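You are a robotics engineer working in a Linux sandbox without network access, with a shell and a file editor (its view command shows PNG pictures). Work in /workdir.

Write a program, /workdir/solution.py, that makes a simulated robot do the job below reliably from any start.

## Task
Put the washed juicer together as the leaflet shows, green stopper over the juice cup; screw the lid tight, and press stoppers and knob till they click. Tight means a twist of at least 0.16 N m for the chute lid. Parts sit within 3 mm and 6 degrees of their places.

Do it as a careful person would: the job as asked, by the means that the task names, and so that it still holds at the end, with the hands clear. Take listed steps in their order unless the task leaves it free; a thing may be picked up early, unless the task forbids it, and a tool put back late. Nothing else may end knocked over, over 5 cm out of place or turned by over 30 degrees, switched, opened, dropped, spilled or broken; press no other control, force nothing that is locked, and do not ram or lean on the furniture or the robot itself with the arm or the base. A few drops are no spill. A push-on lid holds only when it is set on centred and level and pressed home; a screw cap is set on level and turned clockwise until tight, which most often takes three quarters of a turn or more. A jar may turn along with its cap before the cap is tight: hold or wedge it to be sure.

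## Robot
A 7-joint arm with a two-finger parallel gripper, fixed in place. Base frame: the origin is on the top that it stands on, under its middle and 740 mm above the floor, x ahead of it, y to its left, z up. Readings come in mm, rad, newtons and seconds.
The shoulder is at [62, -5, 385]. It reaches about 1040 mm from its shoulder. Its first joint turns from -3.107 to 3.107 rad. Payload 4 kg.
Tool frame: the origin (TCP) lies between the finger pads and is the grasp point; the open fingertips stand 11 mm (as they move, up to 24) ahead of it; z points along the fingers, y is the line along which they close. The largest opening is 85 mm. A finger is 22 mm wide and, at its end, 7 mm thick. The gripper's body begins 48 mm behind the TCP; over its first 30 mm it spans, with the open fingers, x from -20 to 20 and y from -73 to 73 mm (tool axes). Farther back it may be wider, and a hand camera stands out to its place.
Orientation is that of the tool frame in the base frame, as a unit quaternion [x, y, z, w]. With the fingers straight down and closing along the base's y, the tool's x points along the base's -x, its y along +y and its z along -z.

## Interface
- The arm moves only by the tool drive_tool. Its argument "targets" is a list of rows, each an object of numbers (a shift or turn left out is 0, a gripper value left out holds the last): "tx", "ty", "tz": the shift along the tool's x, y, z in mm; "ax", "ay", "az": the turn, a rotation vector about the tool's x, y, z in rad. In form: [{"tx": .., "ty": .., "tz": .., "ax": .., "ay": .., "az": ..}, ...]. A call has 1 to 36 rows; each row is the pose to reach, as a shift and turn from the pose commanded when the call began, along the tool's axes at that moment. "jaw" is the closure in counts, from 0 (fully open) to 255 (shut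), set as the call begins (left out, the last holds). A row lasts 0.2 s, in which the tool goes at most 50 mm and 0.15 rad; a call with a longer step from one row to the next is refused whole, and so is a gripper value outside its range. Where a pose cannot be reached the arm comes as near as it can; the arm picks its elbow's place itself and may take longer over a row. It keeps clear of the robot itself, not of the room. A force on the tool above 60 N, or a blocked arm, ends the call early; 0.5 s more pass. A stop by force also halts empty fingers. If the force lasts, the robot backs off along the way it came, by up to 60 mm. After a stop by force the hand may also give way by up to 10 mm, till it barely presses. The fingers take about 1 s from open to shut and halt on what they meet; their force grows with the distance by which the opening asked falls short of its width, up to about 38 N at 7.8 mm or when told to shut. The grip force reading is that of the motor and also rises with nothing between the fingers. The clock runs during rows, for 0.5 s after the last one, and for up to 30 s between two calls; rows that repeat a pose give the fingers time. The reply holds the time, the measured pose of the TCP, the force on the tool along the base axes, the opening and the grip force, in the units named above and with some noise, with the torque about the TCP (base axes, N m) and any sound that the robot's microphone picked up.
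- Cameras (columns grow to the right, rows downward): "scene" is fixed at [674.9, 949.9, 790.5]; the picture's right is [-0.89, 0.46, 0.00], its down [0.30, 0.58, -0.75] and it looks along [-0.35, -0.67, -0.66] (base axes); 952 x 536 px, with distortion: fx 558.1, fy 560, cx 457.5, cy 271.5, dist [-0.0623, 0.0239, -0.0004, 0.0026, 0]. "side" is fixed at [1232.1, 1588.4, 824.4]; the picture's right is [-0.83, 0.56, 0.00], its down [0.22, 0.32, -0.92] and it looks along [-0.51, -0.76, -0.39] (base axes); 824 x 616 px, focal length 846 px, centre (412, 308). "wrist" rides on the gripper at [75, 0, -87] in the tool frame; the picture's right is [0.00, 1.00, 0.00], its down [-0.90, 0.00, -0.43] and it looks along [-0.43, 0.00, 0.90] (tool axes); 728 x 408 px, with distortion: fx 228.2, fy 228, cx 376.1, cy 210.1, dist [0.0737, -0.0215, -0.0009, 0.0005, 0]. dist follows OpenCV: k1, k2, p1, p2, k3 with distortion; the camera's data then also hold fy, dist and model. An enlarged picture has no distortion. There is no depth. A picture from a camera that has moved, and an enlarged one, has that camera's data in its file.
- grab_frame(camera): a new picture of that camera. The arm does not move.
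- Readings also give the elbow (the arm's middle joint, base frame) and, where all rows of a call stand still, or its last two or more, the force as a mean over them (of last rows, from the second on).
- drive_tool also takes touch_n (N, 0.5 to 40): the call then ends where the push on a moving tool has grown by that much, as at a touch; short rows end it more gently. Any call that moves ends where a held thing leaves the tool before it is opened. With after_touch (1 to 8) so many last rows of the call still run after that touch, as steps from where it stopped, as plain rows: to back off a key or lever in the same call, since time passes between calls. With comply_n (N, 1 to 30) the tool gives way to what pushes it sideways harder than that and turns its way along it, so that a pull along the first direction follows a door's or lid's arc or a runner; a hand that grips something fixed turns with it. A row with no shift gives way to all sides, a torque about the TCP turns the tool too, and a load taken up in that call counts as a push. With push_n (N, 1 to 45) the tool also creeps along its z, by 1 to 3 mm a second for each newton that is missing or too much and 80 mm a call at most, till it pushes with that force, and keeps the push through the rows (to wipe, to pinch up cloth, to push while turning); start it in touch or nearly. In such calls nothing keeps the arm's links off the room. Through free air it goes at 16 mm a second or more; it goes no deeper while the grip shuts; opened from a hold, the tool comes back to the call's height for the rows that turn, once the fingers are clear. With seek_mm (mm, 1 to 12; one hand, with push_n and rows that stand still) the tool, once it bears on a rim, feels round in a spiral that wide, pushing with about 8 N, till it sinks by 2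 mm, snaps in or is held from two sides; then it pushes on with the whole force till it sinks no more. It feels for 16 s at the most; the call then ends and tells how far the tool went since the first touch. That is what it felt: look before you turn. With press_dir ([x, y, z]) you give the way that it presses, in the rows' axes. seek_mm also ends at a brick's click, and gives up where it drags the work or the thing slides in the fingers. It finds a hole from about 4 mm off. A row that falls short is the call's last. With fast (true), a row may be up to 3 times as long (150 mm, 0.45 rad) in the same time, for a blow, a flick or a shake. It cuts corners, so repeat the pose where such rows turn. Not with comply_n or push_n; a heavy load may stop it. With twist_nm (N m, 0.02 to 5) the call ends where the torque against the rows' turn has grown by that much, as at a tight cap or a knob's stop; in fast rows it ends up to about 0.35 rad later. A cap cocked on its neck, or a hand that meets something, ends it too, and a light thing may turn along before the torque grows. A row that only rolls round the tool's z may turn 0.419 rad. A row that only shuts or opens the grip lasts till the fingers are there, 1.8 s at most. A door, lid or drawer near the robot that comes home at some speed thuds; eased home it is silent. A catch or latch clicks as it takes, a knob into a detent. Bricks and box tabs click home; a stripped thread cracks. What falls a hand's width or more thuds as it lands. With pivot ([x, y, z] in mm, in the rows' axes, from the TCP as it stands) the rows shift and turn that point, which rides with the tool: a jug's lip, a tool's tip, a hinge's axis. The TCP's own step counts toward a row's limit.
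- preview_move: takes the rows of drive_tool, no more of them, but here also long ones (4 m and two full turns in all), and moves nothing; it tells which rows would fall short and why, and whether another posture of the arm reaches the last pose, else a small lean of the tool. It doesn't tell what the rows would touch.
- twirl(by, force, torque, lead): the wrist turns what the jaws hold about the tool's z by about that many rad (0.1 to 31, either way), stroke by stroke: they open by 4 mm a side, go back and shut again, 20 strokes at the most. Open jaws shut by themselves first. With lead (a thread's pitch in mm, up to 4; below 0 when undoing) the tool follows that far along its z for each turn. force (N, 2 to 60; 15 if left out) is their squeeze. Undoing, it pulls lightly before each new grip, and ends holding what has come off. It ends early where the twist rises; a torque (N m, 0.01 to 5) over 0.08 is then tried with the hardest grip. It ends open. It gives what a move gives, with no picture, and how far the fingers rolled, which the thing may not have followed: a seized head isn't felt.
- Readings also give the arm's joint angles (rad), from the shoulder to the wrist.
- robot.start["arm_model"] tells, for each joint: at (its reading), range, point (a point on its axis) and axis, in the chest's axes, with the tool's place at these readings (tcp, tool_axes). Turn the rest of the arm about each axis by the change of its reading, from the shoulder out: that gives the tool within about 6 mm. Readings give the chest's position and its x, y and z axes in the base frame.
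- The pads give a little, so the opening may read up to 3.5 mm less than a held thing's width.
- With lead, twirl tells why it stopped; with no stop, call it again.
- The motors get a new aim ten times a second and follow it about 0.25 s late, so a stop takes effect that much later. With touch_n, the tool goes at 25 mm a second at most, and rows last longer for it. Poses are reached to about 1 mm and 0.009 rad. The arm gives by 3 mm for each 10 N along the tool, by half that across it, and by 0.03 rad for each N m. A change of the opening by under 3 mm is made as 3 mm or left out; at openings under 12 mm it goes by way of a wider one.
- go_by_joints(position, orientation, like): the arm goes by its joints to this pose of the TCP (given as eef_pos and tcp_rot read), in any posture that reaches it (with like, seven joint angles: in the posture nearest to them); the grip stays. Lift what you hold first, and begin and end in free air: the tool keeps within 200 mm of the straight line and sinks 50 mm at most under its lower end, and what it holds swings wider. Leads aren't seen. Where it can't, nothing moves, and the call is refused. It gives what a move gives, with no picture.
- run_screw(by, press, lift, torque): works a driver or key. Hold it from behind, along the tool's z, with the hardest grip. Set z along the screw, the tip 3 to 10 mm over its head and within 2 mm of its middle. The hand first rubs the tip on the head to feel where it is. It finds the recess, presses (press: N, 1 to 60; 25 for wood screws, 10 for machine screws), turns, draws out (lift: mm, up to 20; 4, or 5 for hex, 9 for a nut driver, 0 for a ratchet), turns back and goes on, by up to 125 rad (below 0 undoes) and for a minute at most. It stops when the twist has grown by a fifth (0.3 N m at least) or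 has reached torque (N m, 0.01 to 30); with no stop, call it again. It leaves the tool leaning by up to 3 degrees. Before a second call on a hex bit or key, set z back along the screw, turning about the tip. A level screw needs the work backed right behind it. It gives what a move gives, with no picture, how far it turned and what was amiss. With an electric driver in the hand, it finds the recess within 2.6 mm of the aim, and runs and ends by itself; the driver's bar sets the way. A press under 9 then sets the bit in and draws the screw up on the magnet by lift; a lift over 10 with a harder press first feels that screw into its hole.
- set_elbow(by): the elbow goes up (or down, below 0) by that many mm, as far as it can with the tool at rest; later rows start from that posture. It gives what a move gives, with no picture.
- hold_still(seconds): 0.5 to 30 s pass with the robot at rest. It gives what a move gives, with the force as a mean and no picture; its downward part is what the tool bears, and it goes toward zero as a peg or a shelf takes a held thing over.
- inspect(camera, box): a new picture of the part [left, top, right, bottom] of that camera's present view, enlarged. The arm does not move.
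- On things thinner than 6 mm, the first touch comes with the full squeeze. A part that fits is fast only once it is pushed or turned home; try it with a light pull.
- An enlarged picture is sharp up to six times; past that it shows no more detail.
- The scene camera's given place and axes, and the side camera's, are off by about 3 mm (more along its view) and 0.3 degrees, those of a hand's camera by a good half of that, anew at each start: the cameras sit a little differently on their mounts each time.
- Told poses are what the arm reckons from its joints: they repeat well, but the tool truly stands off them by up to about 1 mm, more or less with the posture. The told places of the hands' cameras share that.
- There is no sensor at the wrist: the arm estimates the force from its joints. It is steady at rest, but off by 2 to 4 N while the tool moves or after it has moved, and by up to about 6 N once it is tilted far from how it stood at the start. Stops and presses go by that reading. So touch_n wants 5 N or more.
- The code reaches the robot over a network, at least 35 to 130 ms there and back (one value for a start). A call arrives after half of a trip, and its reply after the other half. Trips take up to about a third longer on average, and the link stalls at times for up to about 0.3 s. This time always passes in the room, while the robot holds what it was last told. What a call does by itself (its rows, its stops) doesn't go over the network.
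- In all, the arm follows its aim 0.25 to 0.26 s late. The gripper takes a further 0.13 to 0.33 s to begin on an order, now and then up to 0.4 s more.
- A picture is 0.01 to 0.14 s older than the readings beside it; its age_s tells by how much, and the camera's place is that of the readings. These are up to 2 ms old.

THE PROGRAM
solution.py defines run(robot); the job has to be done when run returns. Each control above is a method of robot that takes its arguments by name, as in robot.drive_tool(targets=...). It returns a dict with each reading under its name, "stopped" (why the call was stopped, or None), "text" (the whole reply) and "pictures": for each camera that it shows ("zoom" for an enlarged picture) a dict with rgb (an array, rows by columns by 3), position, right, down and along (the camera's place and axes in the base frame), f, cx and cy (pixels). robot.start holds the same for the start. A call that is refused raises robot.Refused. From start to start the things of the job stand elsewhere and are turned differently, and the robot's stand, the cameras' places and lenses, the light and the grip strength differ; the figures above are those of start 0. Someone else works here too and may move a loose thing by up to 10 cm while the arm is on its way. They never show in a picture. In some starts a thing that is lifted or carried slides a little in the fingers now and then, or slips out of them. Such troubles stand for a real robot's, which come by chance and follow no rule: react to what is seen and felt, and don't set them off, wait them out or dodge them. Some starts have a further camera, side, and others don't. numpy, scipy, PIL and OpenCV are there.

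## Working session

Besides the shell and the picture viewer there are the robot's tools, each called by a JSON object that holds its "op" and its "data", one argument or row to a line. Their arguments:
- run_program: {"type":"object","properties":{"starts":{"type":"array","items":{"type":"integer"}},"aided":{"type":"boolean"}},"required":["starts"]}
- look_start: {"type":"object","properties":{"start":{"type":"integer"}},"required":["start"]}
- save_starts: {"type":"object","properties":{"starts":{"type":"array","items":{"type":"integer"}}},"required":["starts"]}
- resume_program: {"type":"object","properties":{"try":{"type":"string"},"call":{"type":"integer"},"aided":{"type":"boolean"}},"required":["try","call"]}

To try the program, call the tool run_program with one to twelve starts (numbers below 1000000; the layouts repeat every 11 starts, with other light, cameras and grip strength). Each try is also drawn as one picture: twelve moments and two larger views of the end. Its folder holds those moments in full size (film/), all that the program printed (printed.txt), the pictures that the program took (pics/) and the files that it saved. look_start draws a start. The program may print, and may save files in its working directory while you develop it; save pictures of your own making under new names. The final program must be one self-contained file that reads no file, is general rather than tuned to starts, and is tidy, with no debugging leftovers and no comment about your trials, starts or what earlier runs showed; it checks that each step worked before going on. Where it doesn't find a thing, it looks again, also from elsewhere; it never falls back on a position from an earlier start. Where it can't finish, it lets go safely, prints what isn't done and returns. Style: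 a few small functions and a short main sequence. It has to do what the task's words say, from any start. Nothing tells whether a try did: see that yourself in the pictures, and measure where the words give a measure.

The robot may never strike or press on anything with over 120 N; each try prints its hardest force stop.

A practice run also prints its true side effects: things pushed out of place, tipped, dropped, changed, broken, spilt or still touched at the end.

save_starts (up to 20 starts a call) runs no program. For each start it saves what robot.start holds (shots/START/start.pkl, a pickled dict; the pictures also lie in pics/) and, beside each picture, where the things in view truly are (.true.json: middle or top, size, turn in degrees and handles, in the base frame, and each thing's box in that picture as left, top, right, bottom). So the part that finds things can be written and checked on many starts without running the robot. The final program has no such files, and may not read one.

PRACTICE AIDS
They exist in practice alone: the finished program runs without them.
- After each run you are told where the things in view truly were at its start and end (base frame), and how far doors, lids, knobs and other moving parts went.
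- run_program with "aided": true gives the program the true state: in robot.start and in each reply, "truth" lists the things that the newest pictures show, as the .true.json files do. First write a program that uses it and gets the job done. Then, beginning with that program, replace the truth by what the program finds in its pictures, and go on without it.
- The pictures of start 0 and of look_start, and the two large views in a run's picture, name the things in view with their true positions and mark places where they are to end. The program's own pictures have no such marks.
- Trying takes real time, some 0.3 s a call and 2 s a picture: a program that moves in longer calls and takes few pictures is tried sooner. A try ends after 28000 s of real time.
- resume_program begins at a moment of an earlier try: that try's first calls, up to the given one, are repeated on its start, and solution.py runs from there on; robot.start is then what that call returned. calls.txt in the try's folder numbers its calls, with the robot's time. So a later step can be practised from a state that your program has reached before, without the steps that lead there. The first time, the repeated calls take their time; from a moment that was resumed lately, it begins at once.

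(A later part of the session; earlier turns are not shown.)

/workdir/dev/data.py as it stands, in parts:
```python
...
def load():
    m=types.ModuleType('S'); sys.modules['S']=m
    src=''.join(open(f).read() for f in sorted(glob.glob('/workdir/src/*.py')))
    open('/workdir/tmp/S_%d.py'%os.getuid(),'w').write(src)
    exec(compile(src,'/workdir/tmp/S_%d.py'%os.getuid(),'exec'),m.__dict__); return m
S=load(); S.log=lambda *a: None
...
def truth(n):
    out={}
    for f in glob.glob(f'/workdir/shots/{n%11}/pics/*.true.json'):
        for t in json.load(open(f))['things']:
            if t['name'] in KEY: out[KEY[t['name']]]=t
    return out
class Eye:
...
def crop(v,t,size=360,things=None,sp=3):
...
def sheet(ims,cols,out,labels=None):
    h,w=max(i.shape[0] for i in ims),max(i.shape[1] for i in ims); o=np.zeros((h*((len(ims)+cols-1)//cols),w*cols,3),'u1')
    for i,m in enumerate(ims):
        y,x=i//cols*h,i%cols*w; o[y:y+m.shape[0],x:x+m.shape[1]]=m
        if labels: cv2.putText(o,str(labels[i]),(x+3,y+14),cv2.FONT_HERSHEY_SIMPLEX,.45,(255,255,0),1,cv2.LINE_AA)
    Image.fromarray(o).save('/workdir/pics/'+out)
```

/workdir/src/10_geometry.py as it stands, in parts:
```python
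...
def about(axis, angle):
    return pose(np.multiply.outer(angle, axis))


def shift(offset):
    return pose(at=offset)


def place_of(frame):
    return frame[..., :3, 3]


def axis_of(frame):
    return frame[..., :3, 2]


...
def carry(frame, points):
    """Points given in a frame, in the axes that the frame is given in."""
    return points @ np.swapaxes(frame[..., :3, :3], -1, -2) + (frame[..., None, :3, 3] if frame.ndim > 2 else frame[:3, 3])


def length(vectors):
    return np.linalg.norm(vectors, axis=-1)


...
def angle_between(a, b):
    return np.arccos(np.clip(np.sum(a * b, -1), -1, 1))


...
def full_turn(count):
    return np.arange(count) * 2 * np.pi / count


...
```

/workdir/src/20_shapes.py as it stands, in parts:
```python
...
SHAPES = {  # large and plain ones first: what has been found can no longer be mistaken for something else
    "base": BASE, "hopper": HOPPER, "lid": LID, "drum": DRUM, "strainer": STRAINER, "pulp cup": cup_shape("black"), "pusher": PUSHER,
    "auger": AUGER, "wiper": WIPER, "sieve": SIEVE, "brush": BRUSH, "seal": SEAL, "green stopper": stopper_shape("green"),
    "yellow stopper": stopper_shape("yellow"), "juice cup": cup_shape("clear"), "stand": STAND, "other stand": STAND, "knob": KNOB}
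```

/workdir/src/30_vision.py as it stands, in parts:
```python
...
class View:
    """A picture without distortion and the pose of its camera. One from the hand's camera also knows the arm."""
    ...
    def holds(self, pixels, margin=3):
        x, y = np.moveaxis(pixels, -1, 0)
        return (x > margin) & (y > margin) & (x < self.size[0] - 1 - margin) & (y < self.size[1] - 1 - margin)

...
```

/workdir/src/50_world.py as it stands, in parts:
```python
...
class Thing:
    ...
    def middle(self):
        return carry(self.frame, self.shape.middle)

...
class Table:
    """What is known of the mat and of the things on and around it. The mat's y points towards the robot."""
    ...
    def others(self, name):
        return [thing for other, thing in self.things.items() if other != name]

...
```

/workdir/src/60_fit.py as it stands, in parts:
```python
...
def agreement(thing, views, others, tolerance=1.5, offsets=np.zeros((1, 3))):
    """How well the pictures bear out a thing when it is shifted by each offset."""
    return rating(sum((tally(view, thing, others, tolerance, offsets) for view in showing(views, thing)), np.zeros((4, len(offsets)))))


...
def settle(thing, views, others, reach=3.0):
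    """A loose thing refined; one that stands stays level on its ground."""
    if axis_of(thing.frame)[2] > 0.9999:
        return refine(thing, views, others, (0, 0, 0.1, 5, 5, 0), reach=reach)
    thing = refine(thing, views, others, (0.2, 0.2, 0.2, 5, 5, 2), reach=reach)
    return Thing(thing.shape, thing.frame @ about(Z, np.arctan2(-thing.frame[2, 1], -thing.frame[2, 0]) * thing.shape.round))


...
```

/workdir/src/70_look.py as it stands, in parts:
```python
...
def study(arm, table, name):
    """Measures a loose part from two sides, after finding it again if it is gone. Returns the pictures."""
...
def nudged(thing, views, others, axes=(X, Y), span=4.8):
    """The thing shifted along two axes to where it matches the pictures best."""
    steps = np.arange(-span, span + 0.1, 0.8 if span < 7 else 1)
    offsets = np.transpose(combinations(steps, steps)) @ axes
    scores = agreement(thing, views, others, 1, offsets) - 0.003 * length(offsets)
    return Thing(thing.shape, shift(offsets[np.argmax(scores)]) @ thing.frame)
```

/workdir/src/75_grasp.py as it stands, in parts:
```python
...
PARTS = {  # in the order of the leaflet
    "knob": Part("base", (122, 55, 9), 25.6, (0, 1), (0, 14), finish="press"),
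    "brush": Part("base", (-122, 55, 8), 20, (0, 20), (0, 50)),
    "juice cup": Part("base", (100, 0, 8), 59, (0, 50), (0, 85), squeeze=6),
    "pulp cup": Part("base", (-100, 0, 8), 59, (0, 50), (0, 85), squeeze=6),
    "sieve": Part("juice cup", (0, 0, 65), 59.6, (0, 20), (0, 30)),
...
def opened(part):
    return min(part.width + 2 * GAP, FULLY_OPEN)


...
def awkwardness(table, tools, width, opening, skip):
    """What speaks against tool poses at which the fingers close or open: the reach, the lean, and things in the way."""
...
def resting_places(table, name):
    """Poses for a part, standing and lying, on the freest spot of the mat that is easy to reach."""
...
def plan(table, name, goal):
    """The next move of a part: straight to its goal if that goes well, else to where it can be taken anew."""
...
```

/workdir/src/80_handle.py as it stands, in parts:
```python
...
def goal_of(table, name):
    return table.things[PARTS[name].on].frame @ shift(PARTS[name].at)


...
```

```bash
cd /workdir; cat >> dev/data.py <<'EOF'
def undump(d,eye):
    v=S.View.__new__(S.View); v.__dict__.update(d); v.arm=eye; v.size=np.array(v.rgb.shape[1::-1]); return v
def found(n):
    mat,half,F=pickle.load(open(f'/workdir/tmp/found{n}.pkl','rb'))
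    table=S.Table(F['base']@S.shift((0,-50,-12)),np.array([450.,180])); table.things={k:S.Thing(S.SHAPES[k],f) for k,f in F.items()}
    j=table.things['juice cup']
    if j.frame[2,2]<0: table.things['juice cup']=S.Thing(j.shape,S.shift(np.r_[j.middle[:2],12]))
    return table
def studied(s):
    d=pickle.load(open(f'/workdir/runs/008_start{s}/study.pkl','rb')); eye=Eye(); eye.camera_error=d['error']; eye.gains=d['gains']
    table=found(s%11); table.things['base']=S.Thing(S.BASE,d['base'])
    return table,{k:[undump(v,eye) for v in vs] for k,vs in d['views'].items()}
def err(t,th):
    if t is None or th is None: return ''
    c=S.carry(th.frame,th.shape.corners); tilt=np.degrees(S.angle_between(S.axis_of(th.frame),S.Z))
    mid=th.middle; e=mid-t['centre']
    bad=S.length(e[:2])>1.8 or abs(e[2])>2 or abs(tilt-t['tilt'])>3
    return f"e {e.round(1)} tilt {tilt:.0f}/{t['tilt']} low {c[:,2].min():.1f}"+(' BAD' if bad else '')
EOF
cat > dev/p5.py <<'EOF'
from data import *
import time
from multiprocessing import Pool
def one(s):
    cv2.setNumThreads(1)
    table,V=studied(s); T=truth(s); out=[]; ims=[]; lab=[]
    for k in S.PARTS:
        t0=time.time(); th=table.things[k]; vs=V[k]; o=table.others(k)
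        th=S.polish(th,vs,table,k) if hasattr(S,'polish') else S.settle(S.nudged(th,vs,o),vs,o,2)
        out.append(f"{s} {k:15} {[round(float(S.agreement(th,[v],o)[0]),2) for v in vs]} {time.time()-t0:.1f}s {err(T.get(k),th)}")
        ims+=[crop(v,th,250) for v in vs]; lab+=[k]*2
    sheet(ims,6,f'st{s}.png',lab)
    return out
if __name__=='__main__':
    with Pool(2) as p:
        for o in p.imap(one,[int(a) for a in sys.argv[1:]]): print('\n'.join(o),flush=True)
EOF
export OMP_NUM_THREADS=1 OPENBLAS_NUM_THREADS=1; cd dev; timeout 500 python3 p5.py 22 24 25 26 29 30; python3 -c "
import json;print(json.load(open('/workdir/shots/7/pics/000_scene.true.json'))['things'][:3])"
```

```text
22 knob            [0.56, 0.52] 0.6s e [ 0.4 -1.2 -0.2] tilt 91/90 low -0.1
22 brush           [0.53, 0.38] 1.0s e [ 2.2 -0.9 -1. ] tilt 0/0 low 12.0 BAD
22 juice cup       [0.79, 0.77] 0.8s e [ 1.1 -0.8 -0.5] tilt 0/0 low 12.0
22 pulp cup        [0.63, 0.71] 0.5s e [ 0.4 -1.2 -0.5] tilt 0/0 low 12.0
22 sieve           [0.63, 0.73] 0.6s e [ 2.2 -1.2  0. ] tilt 0/0 low 12.0 BAD
22 drum            [0.72, 0.71] 0.6s e [ 0.4 -0.5 -0.5] tilt 0/0 low 12.0
22 yellow stopper  [0.59, 0.52] 0.7s e [ 1.5 -1.1  0.4] tilt 91/90 low 12.3 BAD
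22 green stopper   [0.64, 0.57] 0.5s e [ 1.4 -1.   0.3] tilt 90/90 low 12.2
22 seal            [0.46, 0.51] 0.5s e [ 1.  -1.4  0. ] tilt 0/0 low 12.0
22 wiper           [0.71, 0.66] 0.6s e [ 0.9 -0.7  0. ] tilt 0/0 low 12.0
22 strainer        [0.73, 0.77] 0.6s e [ 0.8 -0.6 -0.5] tilt 0/0 low 12.0
22 auger           [0.61, 0.57] 0.6s e [ 1.5 -0.7  0. ] tilt 0/0 low 12.0
22 lid             [0.69, 0.63] 0.8s e [ 1.5 -0.5  0. ] tilt 0/0 low 12.0
22 hopper          [0.75, 0.68] 0.9s e [ 1.7 -0.3  0. ] tilt 0/0 low 12.0
22 pusher          [0.63, 0.64] 0.7s e [ 2.1 -0.8  0.5] tilt 86/86 low 0.3 BAD
24 knob            [0.58, 0.62] 1.0s e [-0.3  0.  -0.4] tilt 0/0 low 12.0
24 brush           [0.46, 0.46] 0.7s e [-0.1  0.4 -1. ] tilt 0/0 low 12.0
24 juice cup       [0.63, 0.77] 0.7s e [-0.6  0.2 -0.5] tilt 0/0 low 12.0
24 pulp cup        [0.76, 0.74] 0.5s e [-0.1  0.  -0.5] tilt 0/0 low 12.0
24 sieve           [0.66, 0.69] 0.6s e [-0.4 -0.   0.5] tilt 20/19 low 0.2
24 drum            [0.76, 0.71] 0.7s e [-0.3  0.3 -0.5] tilt 0/0 low 12.0
24 yellow stopper  [0.63, 0.63] 0.7s e [-0.5 -0.3 -0.6] tilt 90/90 low 11.3
24 green stopper   [0.65, 0.56] 0.8s e [-0.6 -0.4 -0.7] tilt 89/90 low 11.3
24 seal            [0.52, 0.51] 0.5s e [-0.3  0.1  0. ] tilt 0/0 low 12.0
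24 wiper           [0.64, 0.72] 0.7s e [-0.2  0.1  0. ] tilt 0/0 low 12.0
24 strainer        [0.71, 0.72] 0.7s e [-0.   0.3 -0.5] tilt 0/0 low 12.0
24 auger           [0.58, 0.49] 0.5s e [ 0. -0.  0.] tilt 0/0 low 12.0
24 lid             [0.7, 0.68] 0.6s e [-0.2  0.3  0. ] tilt 0/0 low 12.0
24 hopper          [0.7, 0.8] 0.7s e [-0.2  0.2  0. ] tilt 0/0 low 12.0
24 pusher          [0.68, 0.64] 1.0s e [-0.1  0.1  0. ] tilt 0/0 low 12.0
25 knob            [0.55, 0.61] 1.1s e [-0.5 -0.1 -0.5] tilt 0/0 low 12.0
25 brush           [0.49, 0.56] 1.2s e [-0.5  0.2 -1. ] tilt 0/0 low 12.0
25 juice cup       [0.81, 0.79] 0.7s e [-0.4  0.3 -0.5] tilt 0/0 low 12.0
25 pulp cup        [0.74, 0.7] 0.5s e [-0.4 -0.4 -0.5] tilt 0/0 low 12.0
25 sieve           [0.74, 0.7] 0.6s e [-0.6  0.6 -0.5] tilt 21/21 low -1.1
25 drum            [0.68, 0.71] 0.6s e [-0.3 -0.  -0.5] tilt 0/0 low 12.0
25 yellow stopper  [0.6, 0.54] 0.5s e [-0.3 -0.6 -0.2] tilt 91/90 low 11.6
25 green stopper   [0.63, 0.62] 0.5s e [-0.8  0.2 -0.1] tilt 118/118 low -0.4
25 seal            [0.53, 0.56] 0.5s e [-0.4 -0.3  0. ] tilt 0/0 low 12.0
25 wiper           [0.7, 0.63] 0.9s e [-0.2  0.1  0. ] tilt 0/0 low 12.0
25 strainer        [0.7, 0.71] 0.6s e [-0.3 -0.3 -0.5] tilt 0/0 low 12.0
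25 auger           [0.57, 0.6] 0.5s e [-0.4  0.4  0. ] tilt 0/0 low 12.0
25 lid             [0.68, 0.68] 0.5s e [-0.6 -0.   0. ] tilt 0/0 low 12.0
25 hopper          [0.73, 0.7] 0.5s e [-0.8  0.5  0. ] tilt 0/0 low 12.0
25 pusher          [0.68, 0.67] 0.5s e [-0.3  0.2  0. ] tilt 0/0 low 12.0
26 knob            [0.6, 0.64] 0.7s e [ 0.   0.9 -0.5] tilt 0/0 low 12.0
26 brush           [0.52, 0.41] 1.8s e [ 0.3  0.7 -1. ] tilt 0/0 low 12.0
26 juice cup       [0.74, 0.82] 1.0s e [ 0.   0.2 -0.5] tilt 0/0 low 12.0
26 pulp cup        [0.73, 0.67] 0.6s e [ 1.6  0.5 -0.5] tilt 0/0 low 12.0
26 sieve           [0.73, 0.72] 0.7s e [ 0.2  0.6 -0.1] tilt 67/66 low -0.5
26 drum            [0.74, 0.68] 1.0s e [ 0.9  0.2 -0.5] tilt 0/0 low 12.0
26 yellow stopper  [0.58, 0.57] 0.6s e [0.3 0.7 0.3] tilt 90/90 low 12.2
26 green stopper   [0.63, 0.66] 0.7s e [ 0.1  0.5 -0. ] tilt 90/90 low 12.0
26 seal            [0.49, 0.49] 0.6s e [0.3 0.6 0.4] tilt 90/90 low -0.4
26 wiper           [0.73, 0.69] 0.7s e [1.3 0.1 0. ] tilt 0/0 low 12.0
26 strainer        [0.7, 0.73] 0.6s e [ 0.9  1.1 -0.5] tilt 0/0 low 12.0
26 auger           [0.56, 0.52] 0.6s e [0.4 0.4 0. ] tilt 0/0 low 12.0
26 lid             [0.7, 0.65] 0.9s e [-0.2  0.3  0. ] tilt 0/0 low 12.0
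26 hopper          [0.72, 0.73] 0.6s e [-0.3 -0.2 -0. ] tilt 0/0 low 12.0
26 pusher          [0.65, 0.67] 0.5s e [0.8 0.2 0. ] tilt 0/0 low 12.0
29 knob            [0.49, 0.55] 0.5s e [-0.3 -0.   0.1] tilt 36/35 low 0.4
29 brush           [0.43, 0.53] 0.8s e [-0.2  0.2 -1. ] tilt 0/0 low 12.0
29 juice cup       [0.74, 0.78] 0.5s e [-0.6 -0.4 -0.5] tilt 0/0 low 12.0
29 pulp cup        [0.72, 0.66] 0.4s e [ 0.8  0.4 -0.5] tilt 0/0 low 12.0
29 sieve           [0.69, 0.63] 0.7s e [0.5 0.2 0. ] tilt 0/0 low 12.0
29 drum            [0.68, 0.68] 0.6s e [-0.5  0.5 -0.5] tilt 0/0 low 12.0
29 yellow stopper  [0.58, 0.56] 0.6s e [-0.6  0.4  1.1] tilt 90/90 low 13.1
29 green stopper   [0.61, 0.62] 0.5s e [0.6 1.  0.5] tilt 92/90 low 12.1
29 seal            [0.44, 0.42] 0.5s e [0.  0.3 0.9] tilt 92/90 low -0.1
29 wiper           [0.56, 0.71] 1.1s e [-0.3  0.5  0. ] tilt 0/0 low 12.0
29 strainer        [0.69, 0.73] 1.0s e [ 0.6  0.8 -0.5] tilt 0/0 low 12.0
29 auger           [0.59, 0.53] 1.6s e [-0.2  0.2  0. ] tilt 0/0 low 12.0
29 lid             [0.71, 0.68] 1.1s e [-0.4  0.8  0. ] tilt 0/0 low 12.0
29 hopper          [0.72, 0.7] 0.5s e [-0.8  0.2  0. ] tilt 0/0 low 12.0
29 pusher          [0.65, 0.63] 0.7s e [-0.2 -0.1  0. ] tilt 0/0 low 12.0
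30 knob            [0.64, 0.65] 0.4s e [-0.5  0.5 -0.4] tilt 0/0 low 0.0
30 brush           [0.51, 0.61] 0.5s e [-0.4  0.6 -1. ] tilt 0/0 low 12.0
30 juice cup       [0.78, 0.78] 0.5s e [-0.2  0.6 -0.5] tilt 0/0 low 12.0
30 pulp cup        [0.77, 0.75] 0.5s e [ 0.5  0.1 -0.4] tilt 89/89 low -0.4
30 sieve           [0.72, 0.69] 0.6s e [0.2 0.6 0. ] tilt 0/0 low 12.0
30 drum            [0.72, 0.7] 1.6s e [-0.3  0.2 -0.5] tilt 0/0 low 12.0
30 yellow stopper  [0.58, 0.61] 1.1s e [-0.2  0.1 -0.3] tilt 90/90 low 11.6
30 green stopper   [0.65, 0.62] 0.5s e [ 0.1  0.3 -0.7] tilt 90/90 low 11.3
30 seal            [0.55, 0.58] 1.2s e [-0.5  0.4  0. ] tilt 0/0 low 12.0
30 wiper           [0.68, 0.62] 1.5s e [-0.3  0.5  0. ] tilt 0/0 low 12.0
30 strainer        [0.71, 0.72] 0.5s e [-0.1  0.4 -0.5] tilt 0/0 low 12.0
30 auger           [0.6, 0.55] 0.4s e [-0.2  0.3  0. ] tilt 0/0 low 12.0
30 lid             [0.68, 0.68] 0.5s e [-0.5  0.4  0. ] tilt 0/0 low 12.0
30 hopper          [0.76, 0.72] 0.7s e [-0.7  0.6  0. ] tilt 0/0 low 12.0
30 pusher          [0.63, 0.65] 0.5s e [-0.1  0.1  0. ] tilt 0/0 low 12.0
[{'name': 'clear juice cup', 'centre': [651.0, 78.0, 55.0], 'size': [59.0, 59.0, 85.0], 'yaw': 113.0, 'tilt': 0, 'foot_top_z': [12.0, 97.0], 'box': [524, 342, 571, 414]}, {'name': 'black pulp cup', 'centre': [294.0, -513.0, 55.0], 'size': [59.0, 59.0, 85.0], 'yaw': 112.0, 'tilt': 0, 'foot_top_z': [12.0, 97.0], 'box': [258, 177, 294, 227]}, {'name': 'green froth sieve', 'centre': [742.0, 154.0, 27.0], 'size': [59.0, 59.0, 30.0], 'yaw': 177.0, 'tilt': 0, 'foot_top_z': [12.0, 42.0], 'box': [570, 427, 618, 473]}]
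```

```bash
cd /workdir; cat > dev/p6.py <<'EOF'
from data import *
import time
from multiprocessing import Pool
def one(n):
    cv2.setNumThreads(1)
    table=found(n); out=[]
    for k in S.PARTS:
        for it in range(4):
            t0=time.time(); L=[]; S.log=lambda *a: L.append(' '.join(str(x) for x in a[2:]))
            goal=S.goal_of(table,k)
            try: hold,fr,final=S.plan(table,k,goal)
            except S.Trouble as t: out.append(f'{n} {k} TROUBLE {t} {L}'); fr,final=goal,True
            else:
                a=table.things[k].frame@hold; b=fr@hold
                d=lambda t: round(float(np.degrees(S.angle_between(S.axis_of(t),-S.Z))))
                out.append(f"{n} {k:15} {time.time()-t0:.1f}s {'' if final else 'REST'} lean {d(hold)} pick {d(a)} place {d(b)} {L}")
            table.things[k]=S.Thing(S.SHAPES[k],fr)
            if final: break
    return out
if __name__=='__main__':
    with Pool(2) as p:
        for o in p.imap(one,[int(a) for a in sys.argv[1:]]): print('\n'.join(o),flush=True)
EOF
export OMP_NUM_THREADS=1 OPENBLAS_NUM_THREADS=1; cd dev; timeout 550 python3 p6.py 0 1
```

```text
0 knob            7.0s REST lean 101 pick 2 place 11 ['cost 5.5 inf inf', 'cost 5.5 inf inf', 'cost 3.7 0.5 0.7']
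0 knob            3.0s  lean 56 pick 34 place 56 ['cost 3.9 3.5 5.7']
0 brush           4.9s  lean 23 pick 23 place 23 ['cost 2.4 0.6 1.1']
0 juice cup       6.5s  lean 0 pick 0 place 0 ['cost 0.9 0.4 0.4']
0 pulp cup        6.0s  lean 11 pick 11 place 11 ['cost 1.1 0.4 1.0']
0 sieve           8.8s  lean 0 pick 0 place 0 ['cost 3.5 0.4 2.3']
0 drum            6.0s  lean 0 pick 0 place 0 ['cost 1.0 0.8 0.6']
0 yellow stopper  1.6s  lean 56 pick 34 place 56 ['cost 4.1 3.5 5.0']
0 green stopper   5.8s REST lean 90 pick 2 place 0 ['cost 6.0 inf inf', 'cost 4.6 1.5 0.6']
0 green stopper   2.3s  lean 56 pick 34 place 56 ['cost 4.1 3.4 5.0']
0 seal            3.5s  lean 0 pick 0 place 0 ['cost 3.0 0.6 2.6']
0 wiper           11.9s  lean 0 pick 0 place 0 ['cost 3.2 0.4 1.4']
0 strainer        11.4s  lean 0 pick 0 place 0 ['cost 3.2 0.4 1.3']
0 auger           8.3s  lean 0 pick 0 place 0 ['cost 1.8 0.4 0.7']
0 lid             1.3s  lean 0 pick 0 place 0 ['cost 1.2 0.4 0.4']
0 hopper          4.1s  lean 47 pick 47 place 47 ['cost 1.6 2.5 2.7']
0 pusher          1.6s  lean 79 pick 31 place 79 ['cost 3.5 2.8 2.7']
1 knob            5.1s  lean 0 pick 14 place 0 ['cost 3.0 1.4 1.0']
1 brush           3.6s  lean 11 pick 11 place 11 ['cost 2.3 0.5 1.1']
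1 juice cup       7.9s  lean 0 pick 0 place 0 ['cost 0.9 0.4 0.4']
1 pulp cup        1.5s  lean 79 pick 18 place 79 ['cost 3.2 1.2 8.3']
1 sieve           2.5s  lean 45 pick 19 place 45 ['cost 4.3 0.7 4.0']
1 drum            7.5s  lean 0 pick 0 place 0 ['cost 1.0 0.9 0.4']
1 yellow stopper  1.4s  lean 56 pick 30 place 56 ['cost 4.1 2.6 5.0']
1 green stopper   1.8s  lean 56 pick 35 place 56 ['cost 4.1 2.6 5.5']
1 seal            2.9s  lean 0 pick 0 place 0 ['cost 3.0 0.6 1.9']
1 wiper           7.2s  lean 0 pick 0 place 0 ['cost 3.2 0.4 1.4']
1 strainer        13.3s  lean 0 pick 0 place 0 ['cost 3.2 0.4 1.2']
1 auger           8.9s  lean 0 pick 0 place 0 ['cost 1.8 0.4 0.6']
1 lid             2.6s  lean 0 pick 0 place 0 ['cost 1.2 0.4 0.4']
1 hopper          5.5s  lean 47 pick 47 place 47 ['cost 1.6 2.5 2.7']
1 pusher          11.9s  lean 0 pick 0 place 0 ['cost 1.3 0.4 0.7']
```

```bash
cd /workdir; export OMP_NUM_THREADS=1 OPENBLAS_NUM_THREADS=1; cd dev; timeout 570 python3 p6.py 2 3 4 5 6 7 8 9 10 > ../tmp/plan.txt; grep -v 'lean 0 pick 0 place 0' ../tmp/plan.txt
```

```text
2 brush           2.1s  lean 23 pick 23 place 23 ['cost 2.4 1.4 1.1']
2 pulp cup        6.3s  lean 23 pick 23 place 23 ['cost 1.2 0.5 0.8']
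2 sieve           3.7s  lean 22 pick 3 place 22 ['cost 3.6 0.4 2.9']
2 yellow stopper  1.4s  lean 56 pick 34 place 56 ['cost 4.1 4.5 5.5']
2 green stopper   2.0s  lean 34 pick 37 place 34 ['cost 4.1 2.6 2.3']
2 hopper          3.6s  lean 47 pick 47 place 47 ['cost 1.6 2.5 2.7']
3 brush           2.1s  lean 11 pick 11 place 11 ['cost 2.3 0.9 0.8']
3 sieve           1.6s  lean 45 pick 26 place 45 ['cost 4.3 0.8 3.9']
3 yellow stopper  1.3s  lean 56 pick 47 place 56 ['cost 4.1 3.3 5.0']
3 green stopper   1.8s REST lean 101 pick 22 place 11 ['cost 6.0 inf inf', 'cost 4.8 2.9 0.9']
3 green stopper   0.9s  lean 56 pick 34 place 56 ['cost 4.1 3.3 5.1']
3 auger           6.8s  lean 11 pick 11 place 11 ['cost 1.9 0.4 0.7']
3 hopper          3.1s  lean 47 pick 47 place 47 ['cost 1.6 2.4 2.7']
3 pusher          6.4s  lean 11 pick 11 place 11 ['cost 1.4 0.4 0.8']
4 brush           2.9s  lean 23 pick 23 place 23 ['cost 2.4 0.6 1.1']
4 pulp cup        6.1s  lean 11 pick 11 place 11 ['cost 1.1 0.4 0.8']
4 sieve           2.3s  lean 67 pick 1 place 67 ['cost 3.9 0.4 7.1']
4 yellow stopper  2.4s REST lean 90 pick 1 place 0 ['cost 6.0 inf inf', 'cost 4.1 0.9 0.9']
4 yellow stopper  2.8s REST lean 90 pick 0 place 0 ['cost 6.0 inf inf', 'cost 4.1 0.9 0.9']
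4 yellow stopper  2.3s REST lean 90 pick 0 place 0 ['cost 6.0 inf inf', 'cost 4.1 0.9 0.9']
4 yellow stopper  3.0s REST lean 90 pick 0 place 0 ['cost 6.0 inf inf', 'cost 4.1 0.9 0.9']
4 green stopper   1.5s  lean 56 pick 32 place 56 ['cost 4.1 2.5 5.0']
4 seal            3.7s REST lean 90 pick 0 place 0 ['cost 4.9 inf inf', 'cost 4.9 inf inf', 'cost 3.3 0.6 0.6']
4 seal            4.5s REST lean 90 pick 0 place 0 ['cost 4.9 inf inf', 'cost 4.9 inf inf', 'cost 3.0 0.6 0.6']
4 seal            5.0s REST lean 90 pick 0 place 0 ['cost 4.9 inf inf', 'cost 4.9 inf inf', 'cost 3.0 0.6 0.6']
4 seal            5.1s REST lean 90 pick 0 place 0 ['cost 4.9 inf inf', 'cost 4.9 inf inf', 'cost 3.0 0.6 0.6']
4 hopper          3.5s  lean 47 pick 47 place 47 ['cost 1.6 2.5 2.7']
5 brush           3.6s  lean 11 pick 11 place 11 ['cost 2.3 0.5 0.9']
5 yellow stopper  1.6s  lean 56 pick 32 place 56 ['cost 4.1 3.6 5.0']
5 green stopper   2.2s REST lean 90 pick 2 place 0 ['cost 6.0 inf inf', 'cost 4.6 0.8 0.6']
5 green stopper   1.0s  lean 56 pick 34 place 56 ['cost 4.1 3.4 5.1']
5 hopper          3.1s  lean 47 pick 47 place 47 ['cost 1.6 2.5 2.7']
5 pusher          2.9s REST lean 112 pick 18 place 23 ['cost 5.7 inf inf', 'cost 5.7 inf inf', 'cost 3.0 0.6 0.5']
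5 pusher          1.8s  lean 79 pick 19 place 79 ['cost 2.7 1.5 2.4']
6 brush           2.6s  lean 11 pick 11 place 11 ['cost 2.3 0.5 0.8']
6 juice cup       3.3s  lean 22 pick 22 place 22 ['cost 1.2 0.5 0.6']
6 pulp cup        2.1s REST lean 79 pick 7 place 79 ['cost 5.7 inf inf', 'cost 2.6 0.8 2.7']
6 sieve           2.6s  lean 34 pick 13 place 34 ['cost 3.8 0.6 3.4']
6 yellow stopper  2.3s REST lean 90 pick 3 place 0 ['cost 6.0 inf inf', 'cost 4.1 1.1 0.9']
6 yellow stopper  2.0s REST lean 90 pick 0 place 0 ['cost 6.0 inf inf', 'cost 4.1 0.9 0.9']
6 yellow stopper  2.3s REST lean 90 pick 0 place 0 ['cost 6.0 inf inf', 'cost 4.1 0.9 0.9']
6 yellow stopper  2.3s REST lean 90 pick 0 place 0 ['cost 6.0 inf inf', 'cost 4.1 0.9 0.9']
6 green stopper   1.9s  lean 56 pick 33 place 56 ['cost 5.0 2.5 5.4']
6 hopper          5.1s  lean 47 pick 47 place 47 ['cost 1.6 2.5 2.7']
7 knob            1.4s  lean 22 pick 18 place 22 ['cost 4.6 1.4 1.4']
7 brush           2.4s  lean 11 pick 11 place 11 ['cost 2.3 0.5 0.8']
7 yellow stopper  2.2s  lean 56 pick 34 place 56 ['cost 4.1 2.8 5.4']
7 green stopper   3.0s REST lean 101 pick 7 place 11 ['cost 6.0 inf inf', 'cost 4.8 1.9 0.9']
7 green stopper   3.2s REST lean 90 pick 0 place 0 ['cost 6.0 inf inf', 'cost 4.1 0.9 0.9']
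7 green stopper   3.1s REST lean 90 pick 0 place 0 ['cost 6.0 inf inf', 'cost 4.1 0.9 0.9']
7 green stopper   3.0s REST lean 90 pick 0 place 0 ['cost 6.0 inf inf', 'cost 4.1 0.9 0.9']
7 seal            5.5s REST lean 90 pick 1 place 0 ['cost 4.9 inf inf', 'cost 4.9 inf inf', 'cost 3.0 0.9 0.6']
7 seal            5.9s REST lean 90 pick 0 place 0 ['cost 4.9 inf inf', 'cost 4.9 inf inf', 'cost 3.0 0.6 0.6']
7 seal            6.4s REST lean 90 pick 0 place 0 ['cost 4.9 inf inf', 'cost 4.9 inf inf', 'cost 3.0 0.6 0.6']
7 seal            6.7s REST lean 90 pick 0 place 0 ['cost 4.9 inf inf', 'cost 4.9 inf inf', 'cost 3.0 0.6 0.6']
7 hopper          5.2s  lean 47 pick 47 place 47 ['cost 1.6 2.5 2.7']
7 pusher          9.8s  lean 11 pick 11 place 11 ['cost 1.4 0.4 0.8']
8 brush           3.7s  lean 23 pick 23 place 23 ['cost 2.4 0.6 1.1']
8 pulp cup        8.0s REST lean 90 pick 1 place 0 ['cost 5.7 inf inf', 'cost 5.7 inf inf', 'cost 2.7 0.4 0.4']
8 pulp cup        2.9s  lean 56 pick 37 place 56 ['cost 2.4 1.4 2.3']
8 yellow stopper  3.3s REST lean 90 pick 1 place 0 ['cost 6.0 inf inf', 'cost 4.6 0.7 0.6']
8 yellow stopper  2.2s  lean 56 pick 34 place 56 ['cost 4.1 3.2 5.1']
8 green stopper   1.8s  lean 56 pick 35 place 56 ['cost 4.1 3.3 5.1']
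8 hopper          4.6s  lean 47 pick 47 place 47 ['cost 1.6 2.5 2.7']
9 brush           4.0s  lean 11 pick 11 place 11 ['cost 2.3 0.5 0.8']
9 yellow stopper  3.3s REST lean 90 pick 17 place 0 ['cost 6.0 inf inf', 'cost 4.6 0.9 0.6']
9 yellow stopper  3.3s REST lean 90 pick 0 place 0 ['cost 6.0 inf inf', 'cost 4.1 0.9 0.9']
9 yellow stopper  4.5s REST lean 90 pick 0 place 0 ['cost 6.0 inf inf', 'cost 4.1 0.9 0.9']
9 yellow stopper  4.1s REST lean 90 pick 0 place 0 ['cost 6.0 inf inf', 'cost 4.1 0.9 0.9']
9 green stopper   3.8s REST lean 90 pick 0 place 0 ['cost 6.0 inf inf', 'cost 4.6 0.7 0.6']
9 green stopper   2.0s  lean 56 pick 34 place 56 ['cost 4.1 3.3 5.1']
9 strainer        11.2s  lean 0 pick 14 place 0 ['cost 3.2 0.5 1.4']
9 auger           7.8s  lean 22 pick 22 place 22 ['cost 2.1 0.5 0.9']
9 hopper          6.0s  lean 47 pick 47 place 47 ['cost 1.6 2.5 2.7']
10 brush           6.3s  lean 23 pick 23 place 23 ['cost 2.4 0.6 1.1']
10 pulp cup        9.9s  lean 11 pick 11 place 11 ['cost 1.1 0.4 0.8']
10 yellow stopper  1.7s  lean 56 pick 32 place 56 ['cost 4.1 3.4 5.0']
10 green stopper   1.9s  lean 56 pick 37 place 56 ['cost 4.1 3.9 5.5']
10 seal            6.8s REST lean 45 pick 41 place 45 ['cost 4.9 inf inf', 'cost 4.0 3.0 3.2', 'cost 3.0 0.8 0.6']
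10 hopper          5.6s  lean 47 pick 47 place 47 ['cost 1.6 2.5 2.7']
10 pusher          3.2s REST lean 124 pick 34 place 34 ['cost 5.7 inf inf', 'cost 5.7 inf inf', 'cost 3.0 1.1 0.8']
10 pusher          1.5s  lean 68 pick 22 place 68 ['cost 2.4 0.7 1.8']
```

```bash
cd /workdir; cat > dev/p7.py <<'EOF'
from data import *
n=int(sys.argv[1]); name=sys.argv[2]
table=found(n)
for k in S.PARTS:
    if k==name: break
    table.things[k]=S.Thing(S.SHAPES[k],S.goal_of(table,k))
part=S.PARTS[name]; goal=S.goal_of(table,name)
tools,cost=S.holds(name); spins=S.about(S.Z,S.full_turn(24)); spun=(spins[None]@tools[:,None]).reshape(-1,4,4)
lean=np.degrees(S.angle_between(S.axis_of(tools),-S.Z)).round()
def tab(fr,op):
    c=S.awkwardness(table,fr@spun,part.width,op,name).reshape(len(tools),-1).min(1)
    return ' '.join(f'{l:.0f}:{(c+cost)[lean==l].min():.1f}' for l in np.unique(lean))
print('now',table.things[name].middle,S.axis_of(table.things[name].frame),tab(table.things[name].frame,S.opened(part)))
print('goal',S.place_of(goal),tab(goal,S.opened(part)-4))
for r in S.resting_places(table,name): print('rest',S.place_of(r),S.axis_of(r),tab(r,S.opened(part)))
EOF
export OMP_NUM_THREADS=1 OPENBLAS_NUM_THREADS=1; cd dev; for a in "4 yellow_stopper" "6 yellow_stopper" "7 green_stopper" "9 yellow_stopper" "4 seal" "7 seal" "10 seal"; do set -- $a; echo $a; timeout 100 python3 p7.py $1 "${2/_/ }"; done
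```

```text
4 yellow_stopper
now [ 352.97 -251.52   20.82] [-0.17  0.98  0.02] 0:inf 11:inf 22:inf 23:inf 34:inf 45:inf 56:inf 67:inf 68:inf 79:5.5 90:5.0 101:5.7 112:6.4 113:7.3 124:7.8 135:inf 146:inf 157:inf 158:inf 169:inf
goal [ 294.84 -130.54  149.2 ] 0:4.8 11:4.7 22:5.5 23:5.4 34:6.2 45:7.5 56:9.1 67:inf 68:inf 79:10.1 90:inf 101:inf 112:inf 113:inf 124:inf 135:inf 146:inf 157:inf 158:inf 169:inf
rest [ 495.17 -202.71   21.  ] [-0.91  0.42  0.  ] 0:inf 11:inf 22:inf 23:inf 34:inf 45:inf 56:inf 67:inf 68:6.0 79:5.3 90:5.0 101:5.6 112:6.3 113:8.2 124:7.5 135:inf 146:inf 157:inf 158:inf 169:inf
6 yellow_stopper
now [ 638.41 -130.13   20.7 ] [-0.97 -0.24 -0.06] 0:inf 11:inf 22:inf 23:inf 34:inf 45:inf 56:inf 67:inf 68:6.7 79:5.8 90:5.2 101:5.6 112:7.0 113:8.2 124:inf 135:inf 146:inf 157:inf 158:inf 169:inf
goal [ 365.45 -133.28  149.2 ] 0:4.7 11:4.7 22:5.4 23:5.4 34:6.2 45:7.6 56:9.2 67:inf 68:inf 79:10.2 90:inf 101:inf 112:inf 113:inf 124:inf 135:inf 146:inf 157:inf 158:inf 169:inf
rest [ 338.35 -412.46   21.  ] [-0.56  0.83  0.  ] 0:inf 11:inf 22:inf 23:inf 34:inf 45:inf 56:inf 67:inf 68:5.7 79:5.3 90:5.0 101:5.6 112:6.3 113:8.3 124:7.5 135:inf 146:inf 157:inf 158:inf 169:inf
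7 green_stopper
now [ 184.46 -422.65   23.38] [ 0.39 -0.86 -0.32] 0:inf 11:inf 22:inf 23:inf 34:inf 45:inf 56:inf 67:6.9 68:8.9 79:5.9 90:5.5 101:5.2 112:6.3 113:5.2 124:6.2 135:7.7 146:inf 157:inf 158:inf 169:inf
goal [481.61 -16.35 149.2 ] 0:4.7 11:4.7 22:5.4 23:5.3 34:6.2 45:7.6 56:9.2 67:inf 68:inf 79:inf 90:inf 101:inf 112:inf 113:inf 124:inf 135:inf 146:inf 157:inf 158:inf 169:inf
rest [ 427.8  -344.62   21.  ] [-0.73  0.68  0.  ] 0:inf 11:inf 22:inf 23:inf 34:inf 45:inf 56:inf 67:inf 68:5.7 79:5.3 90:5.0 101:5.6 112:6.3 113:8.3 124:7.5 135:inf 146:inf 157:inf 158:inf 169:inf
9 yellow_stopper
now [569.12 365.64  24.16] [ 0.92 -0.25 -0.3 ] 0:inf 11:inf 22:inf 23:inf 34:inf 45:inf 56:inf 67:inf 68:inf 79:inf 90:5.2 101:5.0 112:5.2 113:5.2 124:5.9 135:7.1 146:8.7 157:10.9 158:inf 169:inf
goal [353.47 116.56 149.2 ] 0:4.7 11:4.7 22:5.4 23:5.4 34:6.2 45:7.5 56:9.2 67:inf 68:inf 79:10.1 90:inf 101:inf 112:inf 113:inf 124:inf 135:inf 146:inf 157:inf 158:inf 169:inf
rest [530.74 208.17  21.  ] [-0.91 -0.4   0.  ] 0:inf 11:inf 22:inf 23:inf 34:inf 45:inf 56:inf 67:inf 68:inf 79:5.3 90:5.0 101:5.6 112:6.3 113:8.3 124:7.7 135:inf 146:inf 157:inf 158:inf 169:inf
4 seal
now [ 654.78 -116.52   12.19] [-0.7   0.71 -0.  ] 0:inf 11:inf 22:inf 23:inf 34:inf 45:inf 56:6.2 67:7.4 68:6.8 79:3.9 90:3.9 101:4.2 112:7.8 113:8.8 124:inf 135:inf 146:inf 157:inf 158:inf 169:inf
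goal [352.12 -73.26 127.7 ] 0:4.9 11:9.4 22:inf 23:inf 34:inf 45:inf 56:inf 67:inf 68:inf 79:inf 90:inf 101:inf 112:inf 113:inf 124:inf 135:inf 146:inf 157:inf 158:inf 169:inf
rest [ 482.93 -197.01   12.  ] [0. 0. 1.] 0:3.2 11:3.7 22:4.2 23:4.1 34:4.7 45:5.3 56:5.9 67:inf 68:inf 79:inf 90:inf 101:inf 112:inf 113:inf 124:inf 135:inf 146:inf 157:inf 158:inf 169:inf
rest [ 492.   -201.23   23.7 ] [-0.91  0.42  0.  ] 0:inf 11:inf 22:inf 23:inf 34:inf 45:inf 56:inf 67:7.8 68:3.9 79:3.7 90:3.6 101:4.0 112:4.5 113:6.4 124:5.3 135:inf 146:inf 157:inf 158:inf 169:inf
7 seal
now [ 657.92 -188.79   11.88] [-0.73  0.69  0.01] 0:inf 11:inf 22:inf 23:inf 34:inf 45:inf 56:4.5 67:4.1 68:4.1 79:3.8 90:3.9 101:4.1 112:inf 113:inf 124:inf 135:inf 146:inf 157:inf 158:inf 169:inf
goal [424.46 -73.75 127.7 ] 0:4.9 11:9.4 22:inf 23:inf 34:inf 45:inf 56:inf 67:inf 68:inf 79:inf 90:inf 101:inf 112:inf 113:inf 124:inf 135:inf 146:inf 157:inf 158:inf 169:inf
rest [ 417.95 -335.39   12.  ] [0. 0. 1.] 0:3.2 11:3.7 22:4.2 23:4.1 34:4.8 45:5.3 56:6.1 67:inf 68:inf 79:inf 90:inf 101:inf 112:inf 113:inf 124:inf 135:inf 146:inf 157:inf 158:inf 169:inf
rest [ 425.25 -342.23   23.7 ] [-0.73  0.68  0.  ] 0:inf 11:inf 22:inf 23:inf 34:inf 45:inf 56:inf 67:9.0 68:3.9 79:3.7 90:3.6 101:4.0 112:4.5 113:6.5 124:5.3 135:inf 146:inf 157:inf 158:inf 169:inf
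10 seal
now [ 395.22 -382.62   10.57] [-0.7   0.71  0.08] 0:inf 11:inf 22:inf 23:inf 34:inf 45:6.0 56:4.7 67:4.5 68:4.1 79:3.7 90:3.8 101:4.3 112:5.1 113:7.1 124:inf 135:inf 146:inf 157:inf 158:inf 169:inf
goal [353.04 -74.64 127.7 ] 0:4.9 11:9.4 22:inf 23:inf 34:inf 45:inf 56:inf 67:inf 68:inf 79:inf 90:inf 101:inf 112:inf 113:inf 124:inf 135:inf 146:inf 157:inf 158:inf 169:inf
rest [ 483.93 -198.3    12.  ] [0. 0. 1.] 0:3.2 11:3.7 22:4.2 23:4.1 34:4.7 45:5.3 56:5.9 67:inf 68:inf 79:inf 90:inf 101:inf 112:inf 113:inf 124:inf 135:inf 146:inf 157:inf 158:inf 169:inf
rest [ 492.99 -202.54   23.7 ] [-0.91  0.42  0.  ] 0:inf 11:inf 22:inf 23:inf 34:inf 45:inf 56:inf 67:7.8 68:3.9 79:3.7 90:3.6 101:4.0 112:4.5 113:6.4 124:5.3 135:inf 146:inf 157:inf 158:inf 169:inf
```

```bash
cd /workdir; cat > dev/p8.py <<'EOF'
from data import *
ims=[];lab=[]
for s in (26,29,24,30):
    table,V=studied(s); T=truth(s); k='seal'; th=table.things[k]
    print(s,T[k]['yaw'],T[k]['tilt'],T[k]['centre'])
    for v in V[k]: ims.append(crop(v,th,380,things=[])); lab.append(f'{s} cam {S.place_of(v.camera).round()}')
sheet(ims,4,'a.png',lab)
EOF
export OMP_NUM_THREADS=1; cd dev; python3 p8.py
```

```text
26 45.0 90 [656.0, -118.0, 11.0]
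29 46.0 90 [657.0, -190.0, 11.0]
24 -128.0 0 [482.0, 231.0, 22.0]
30 -153.0 0 [570.0, 353.0, 22.0]
```

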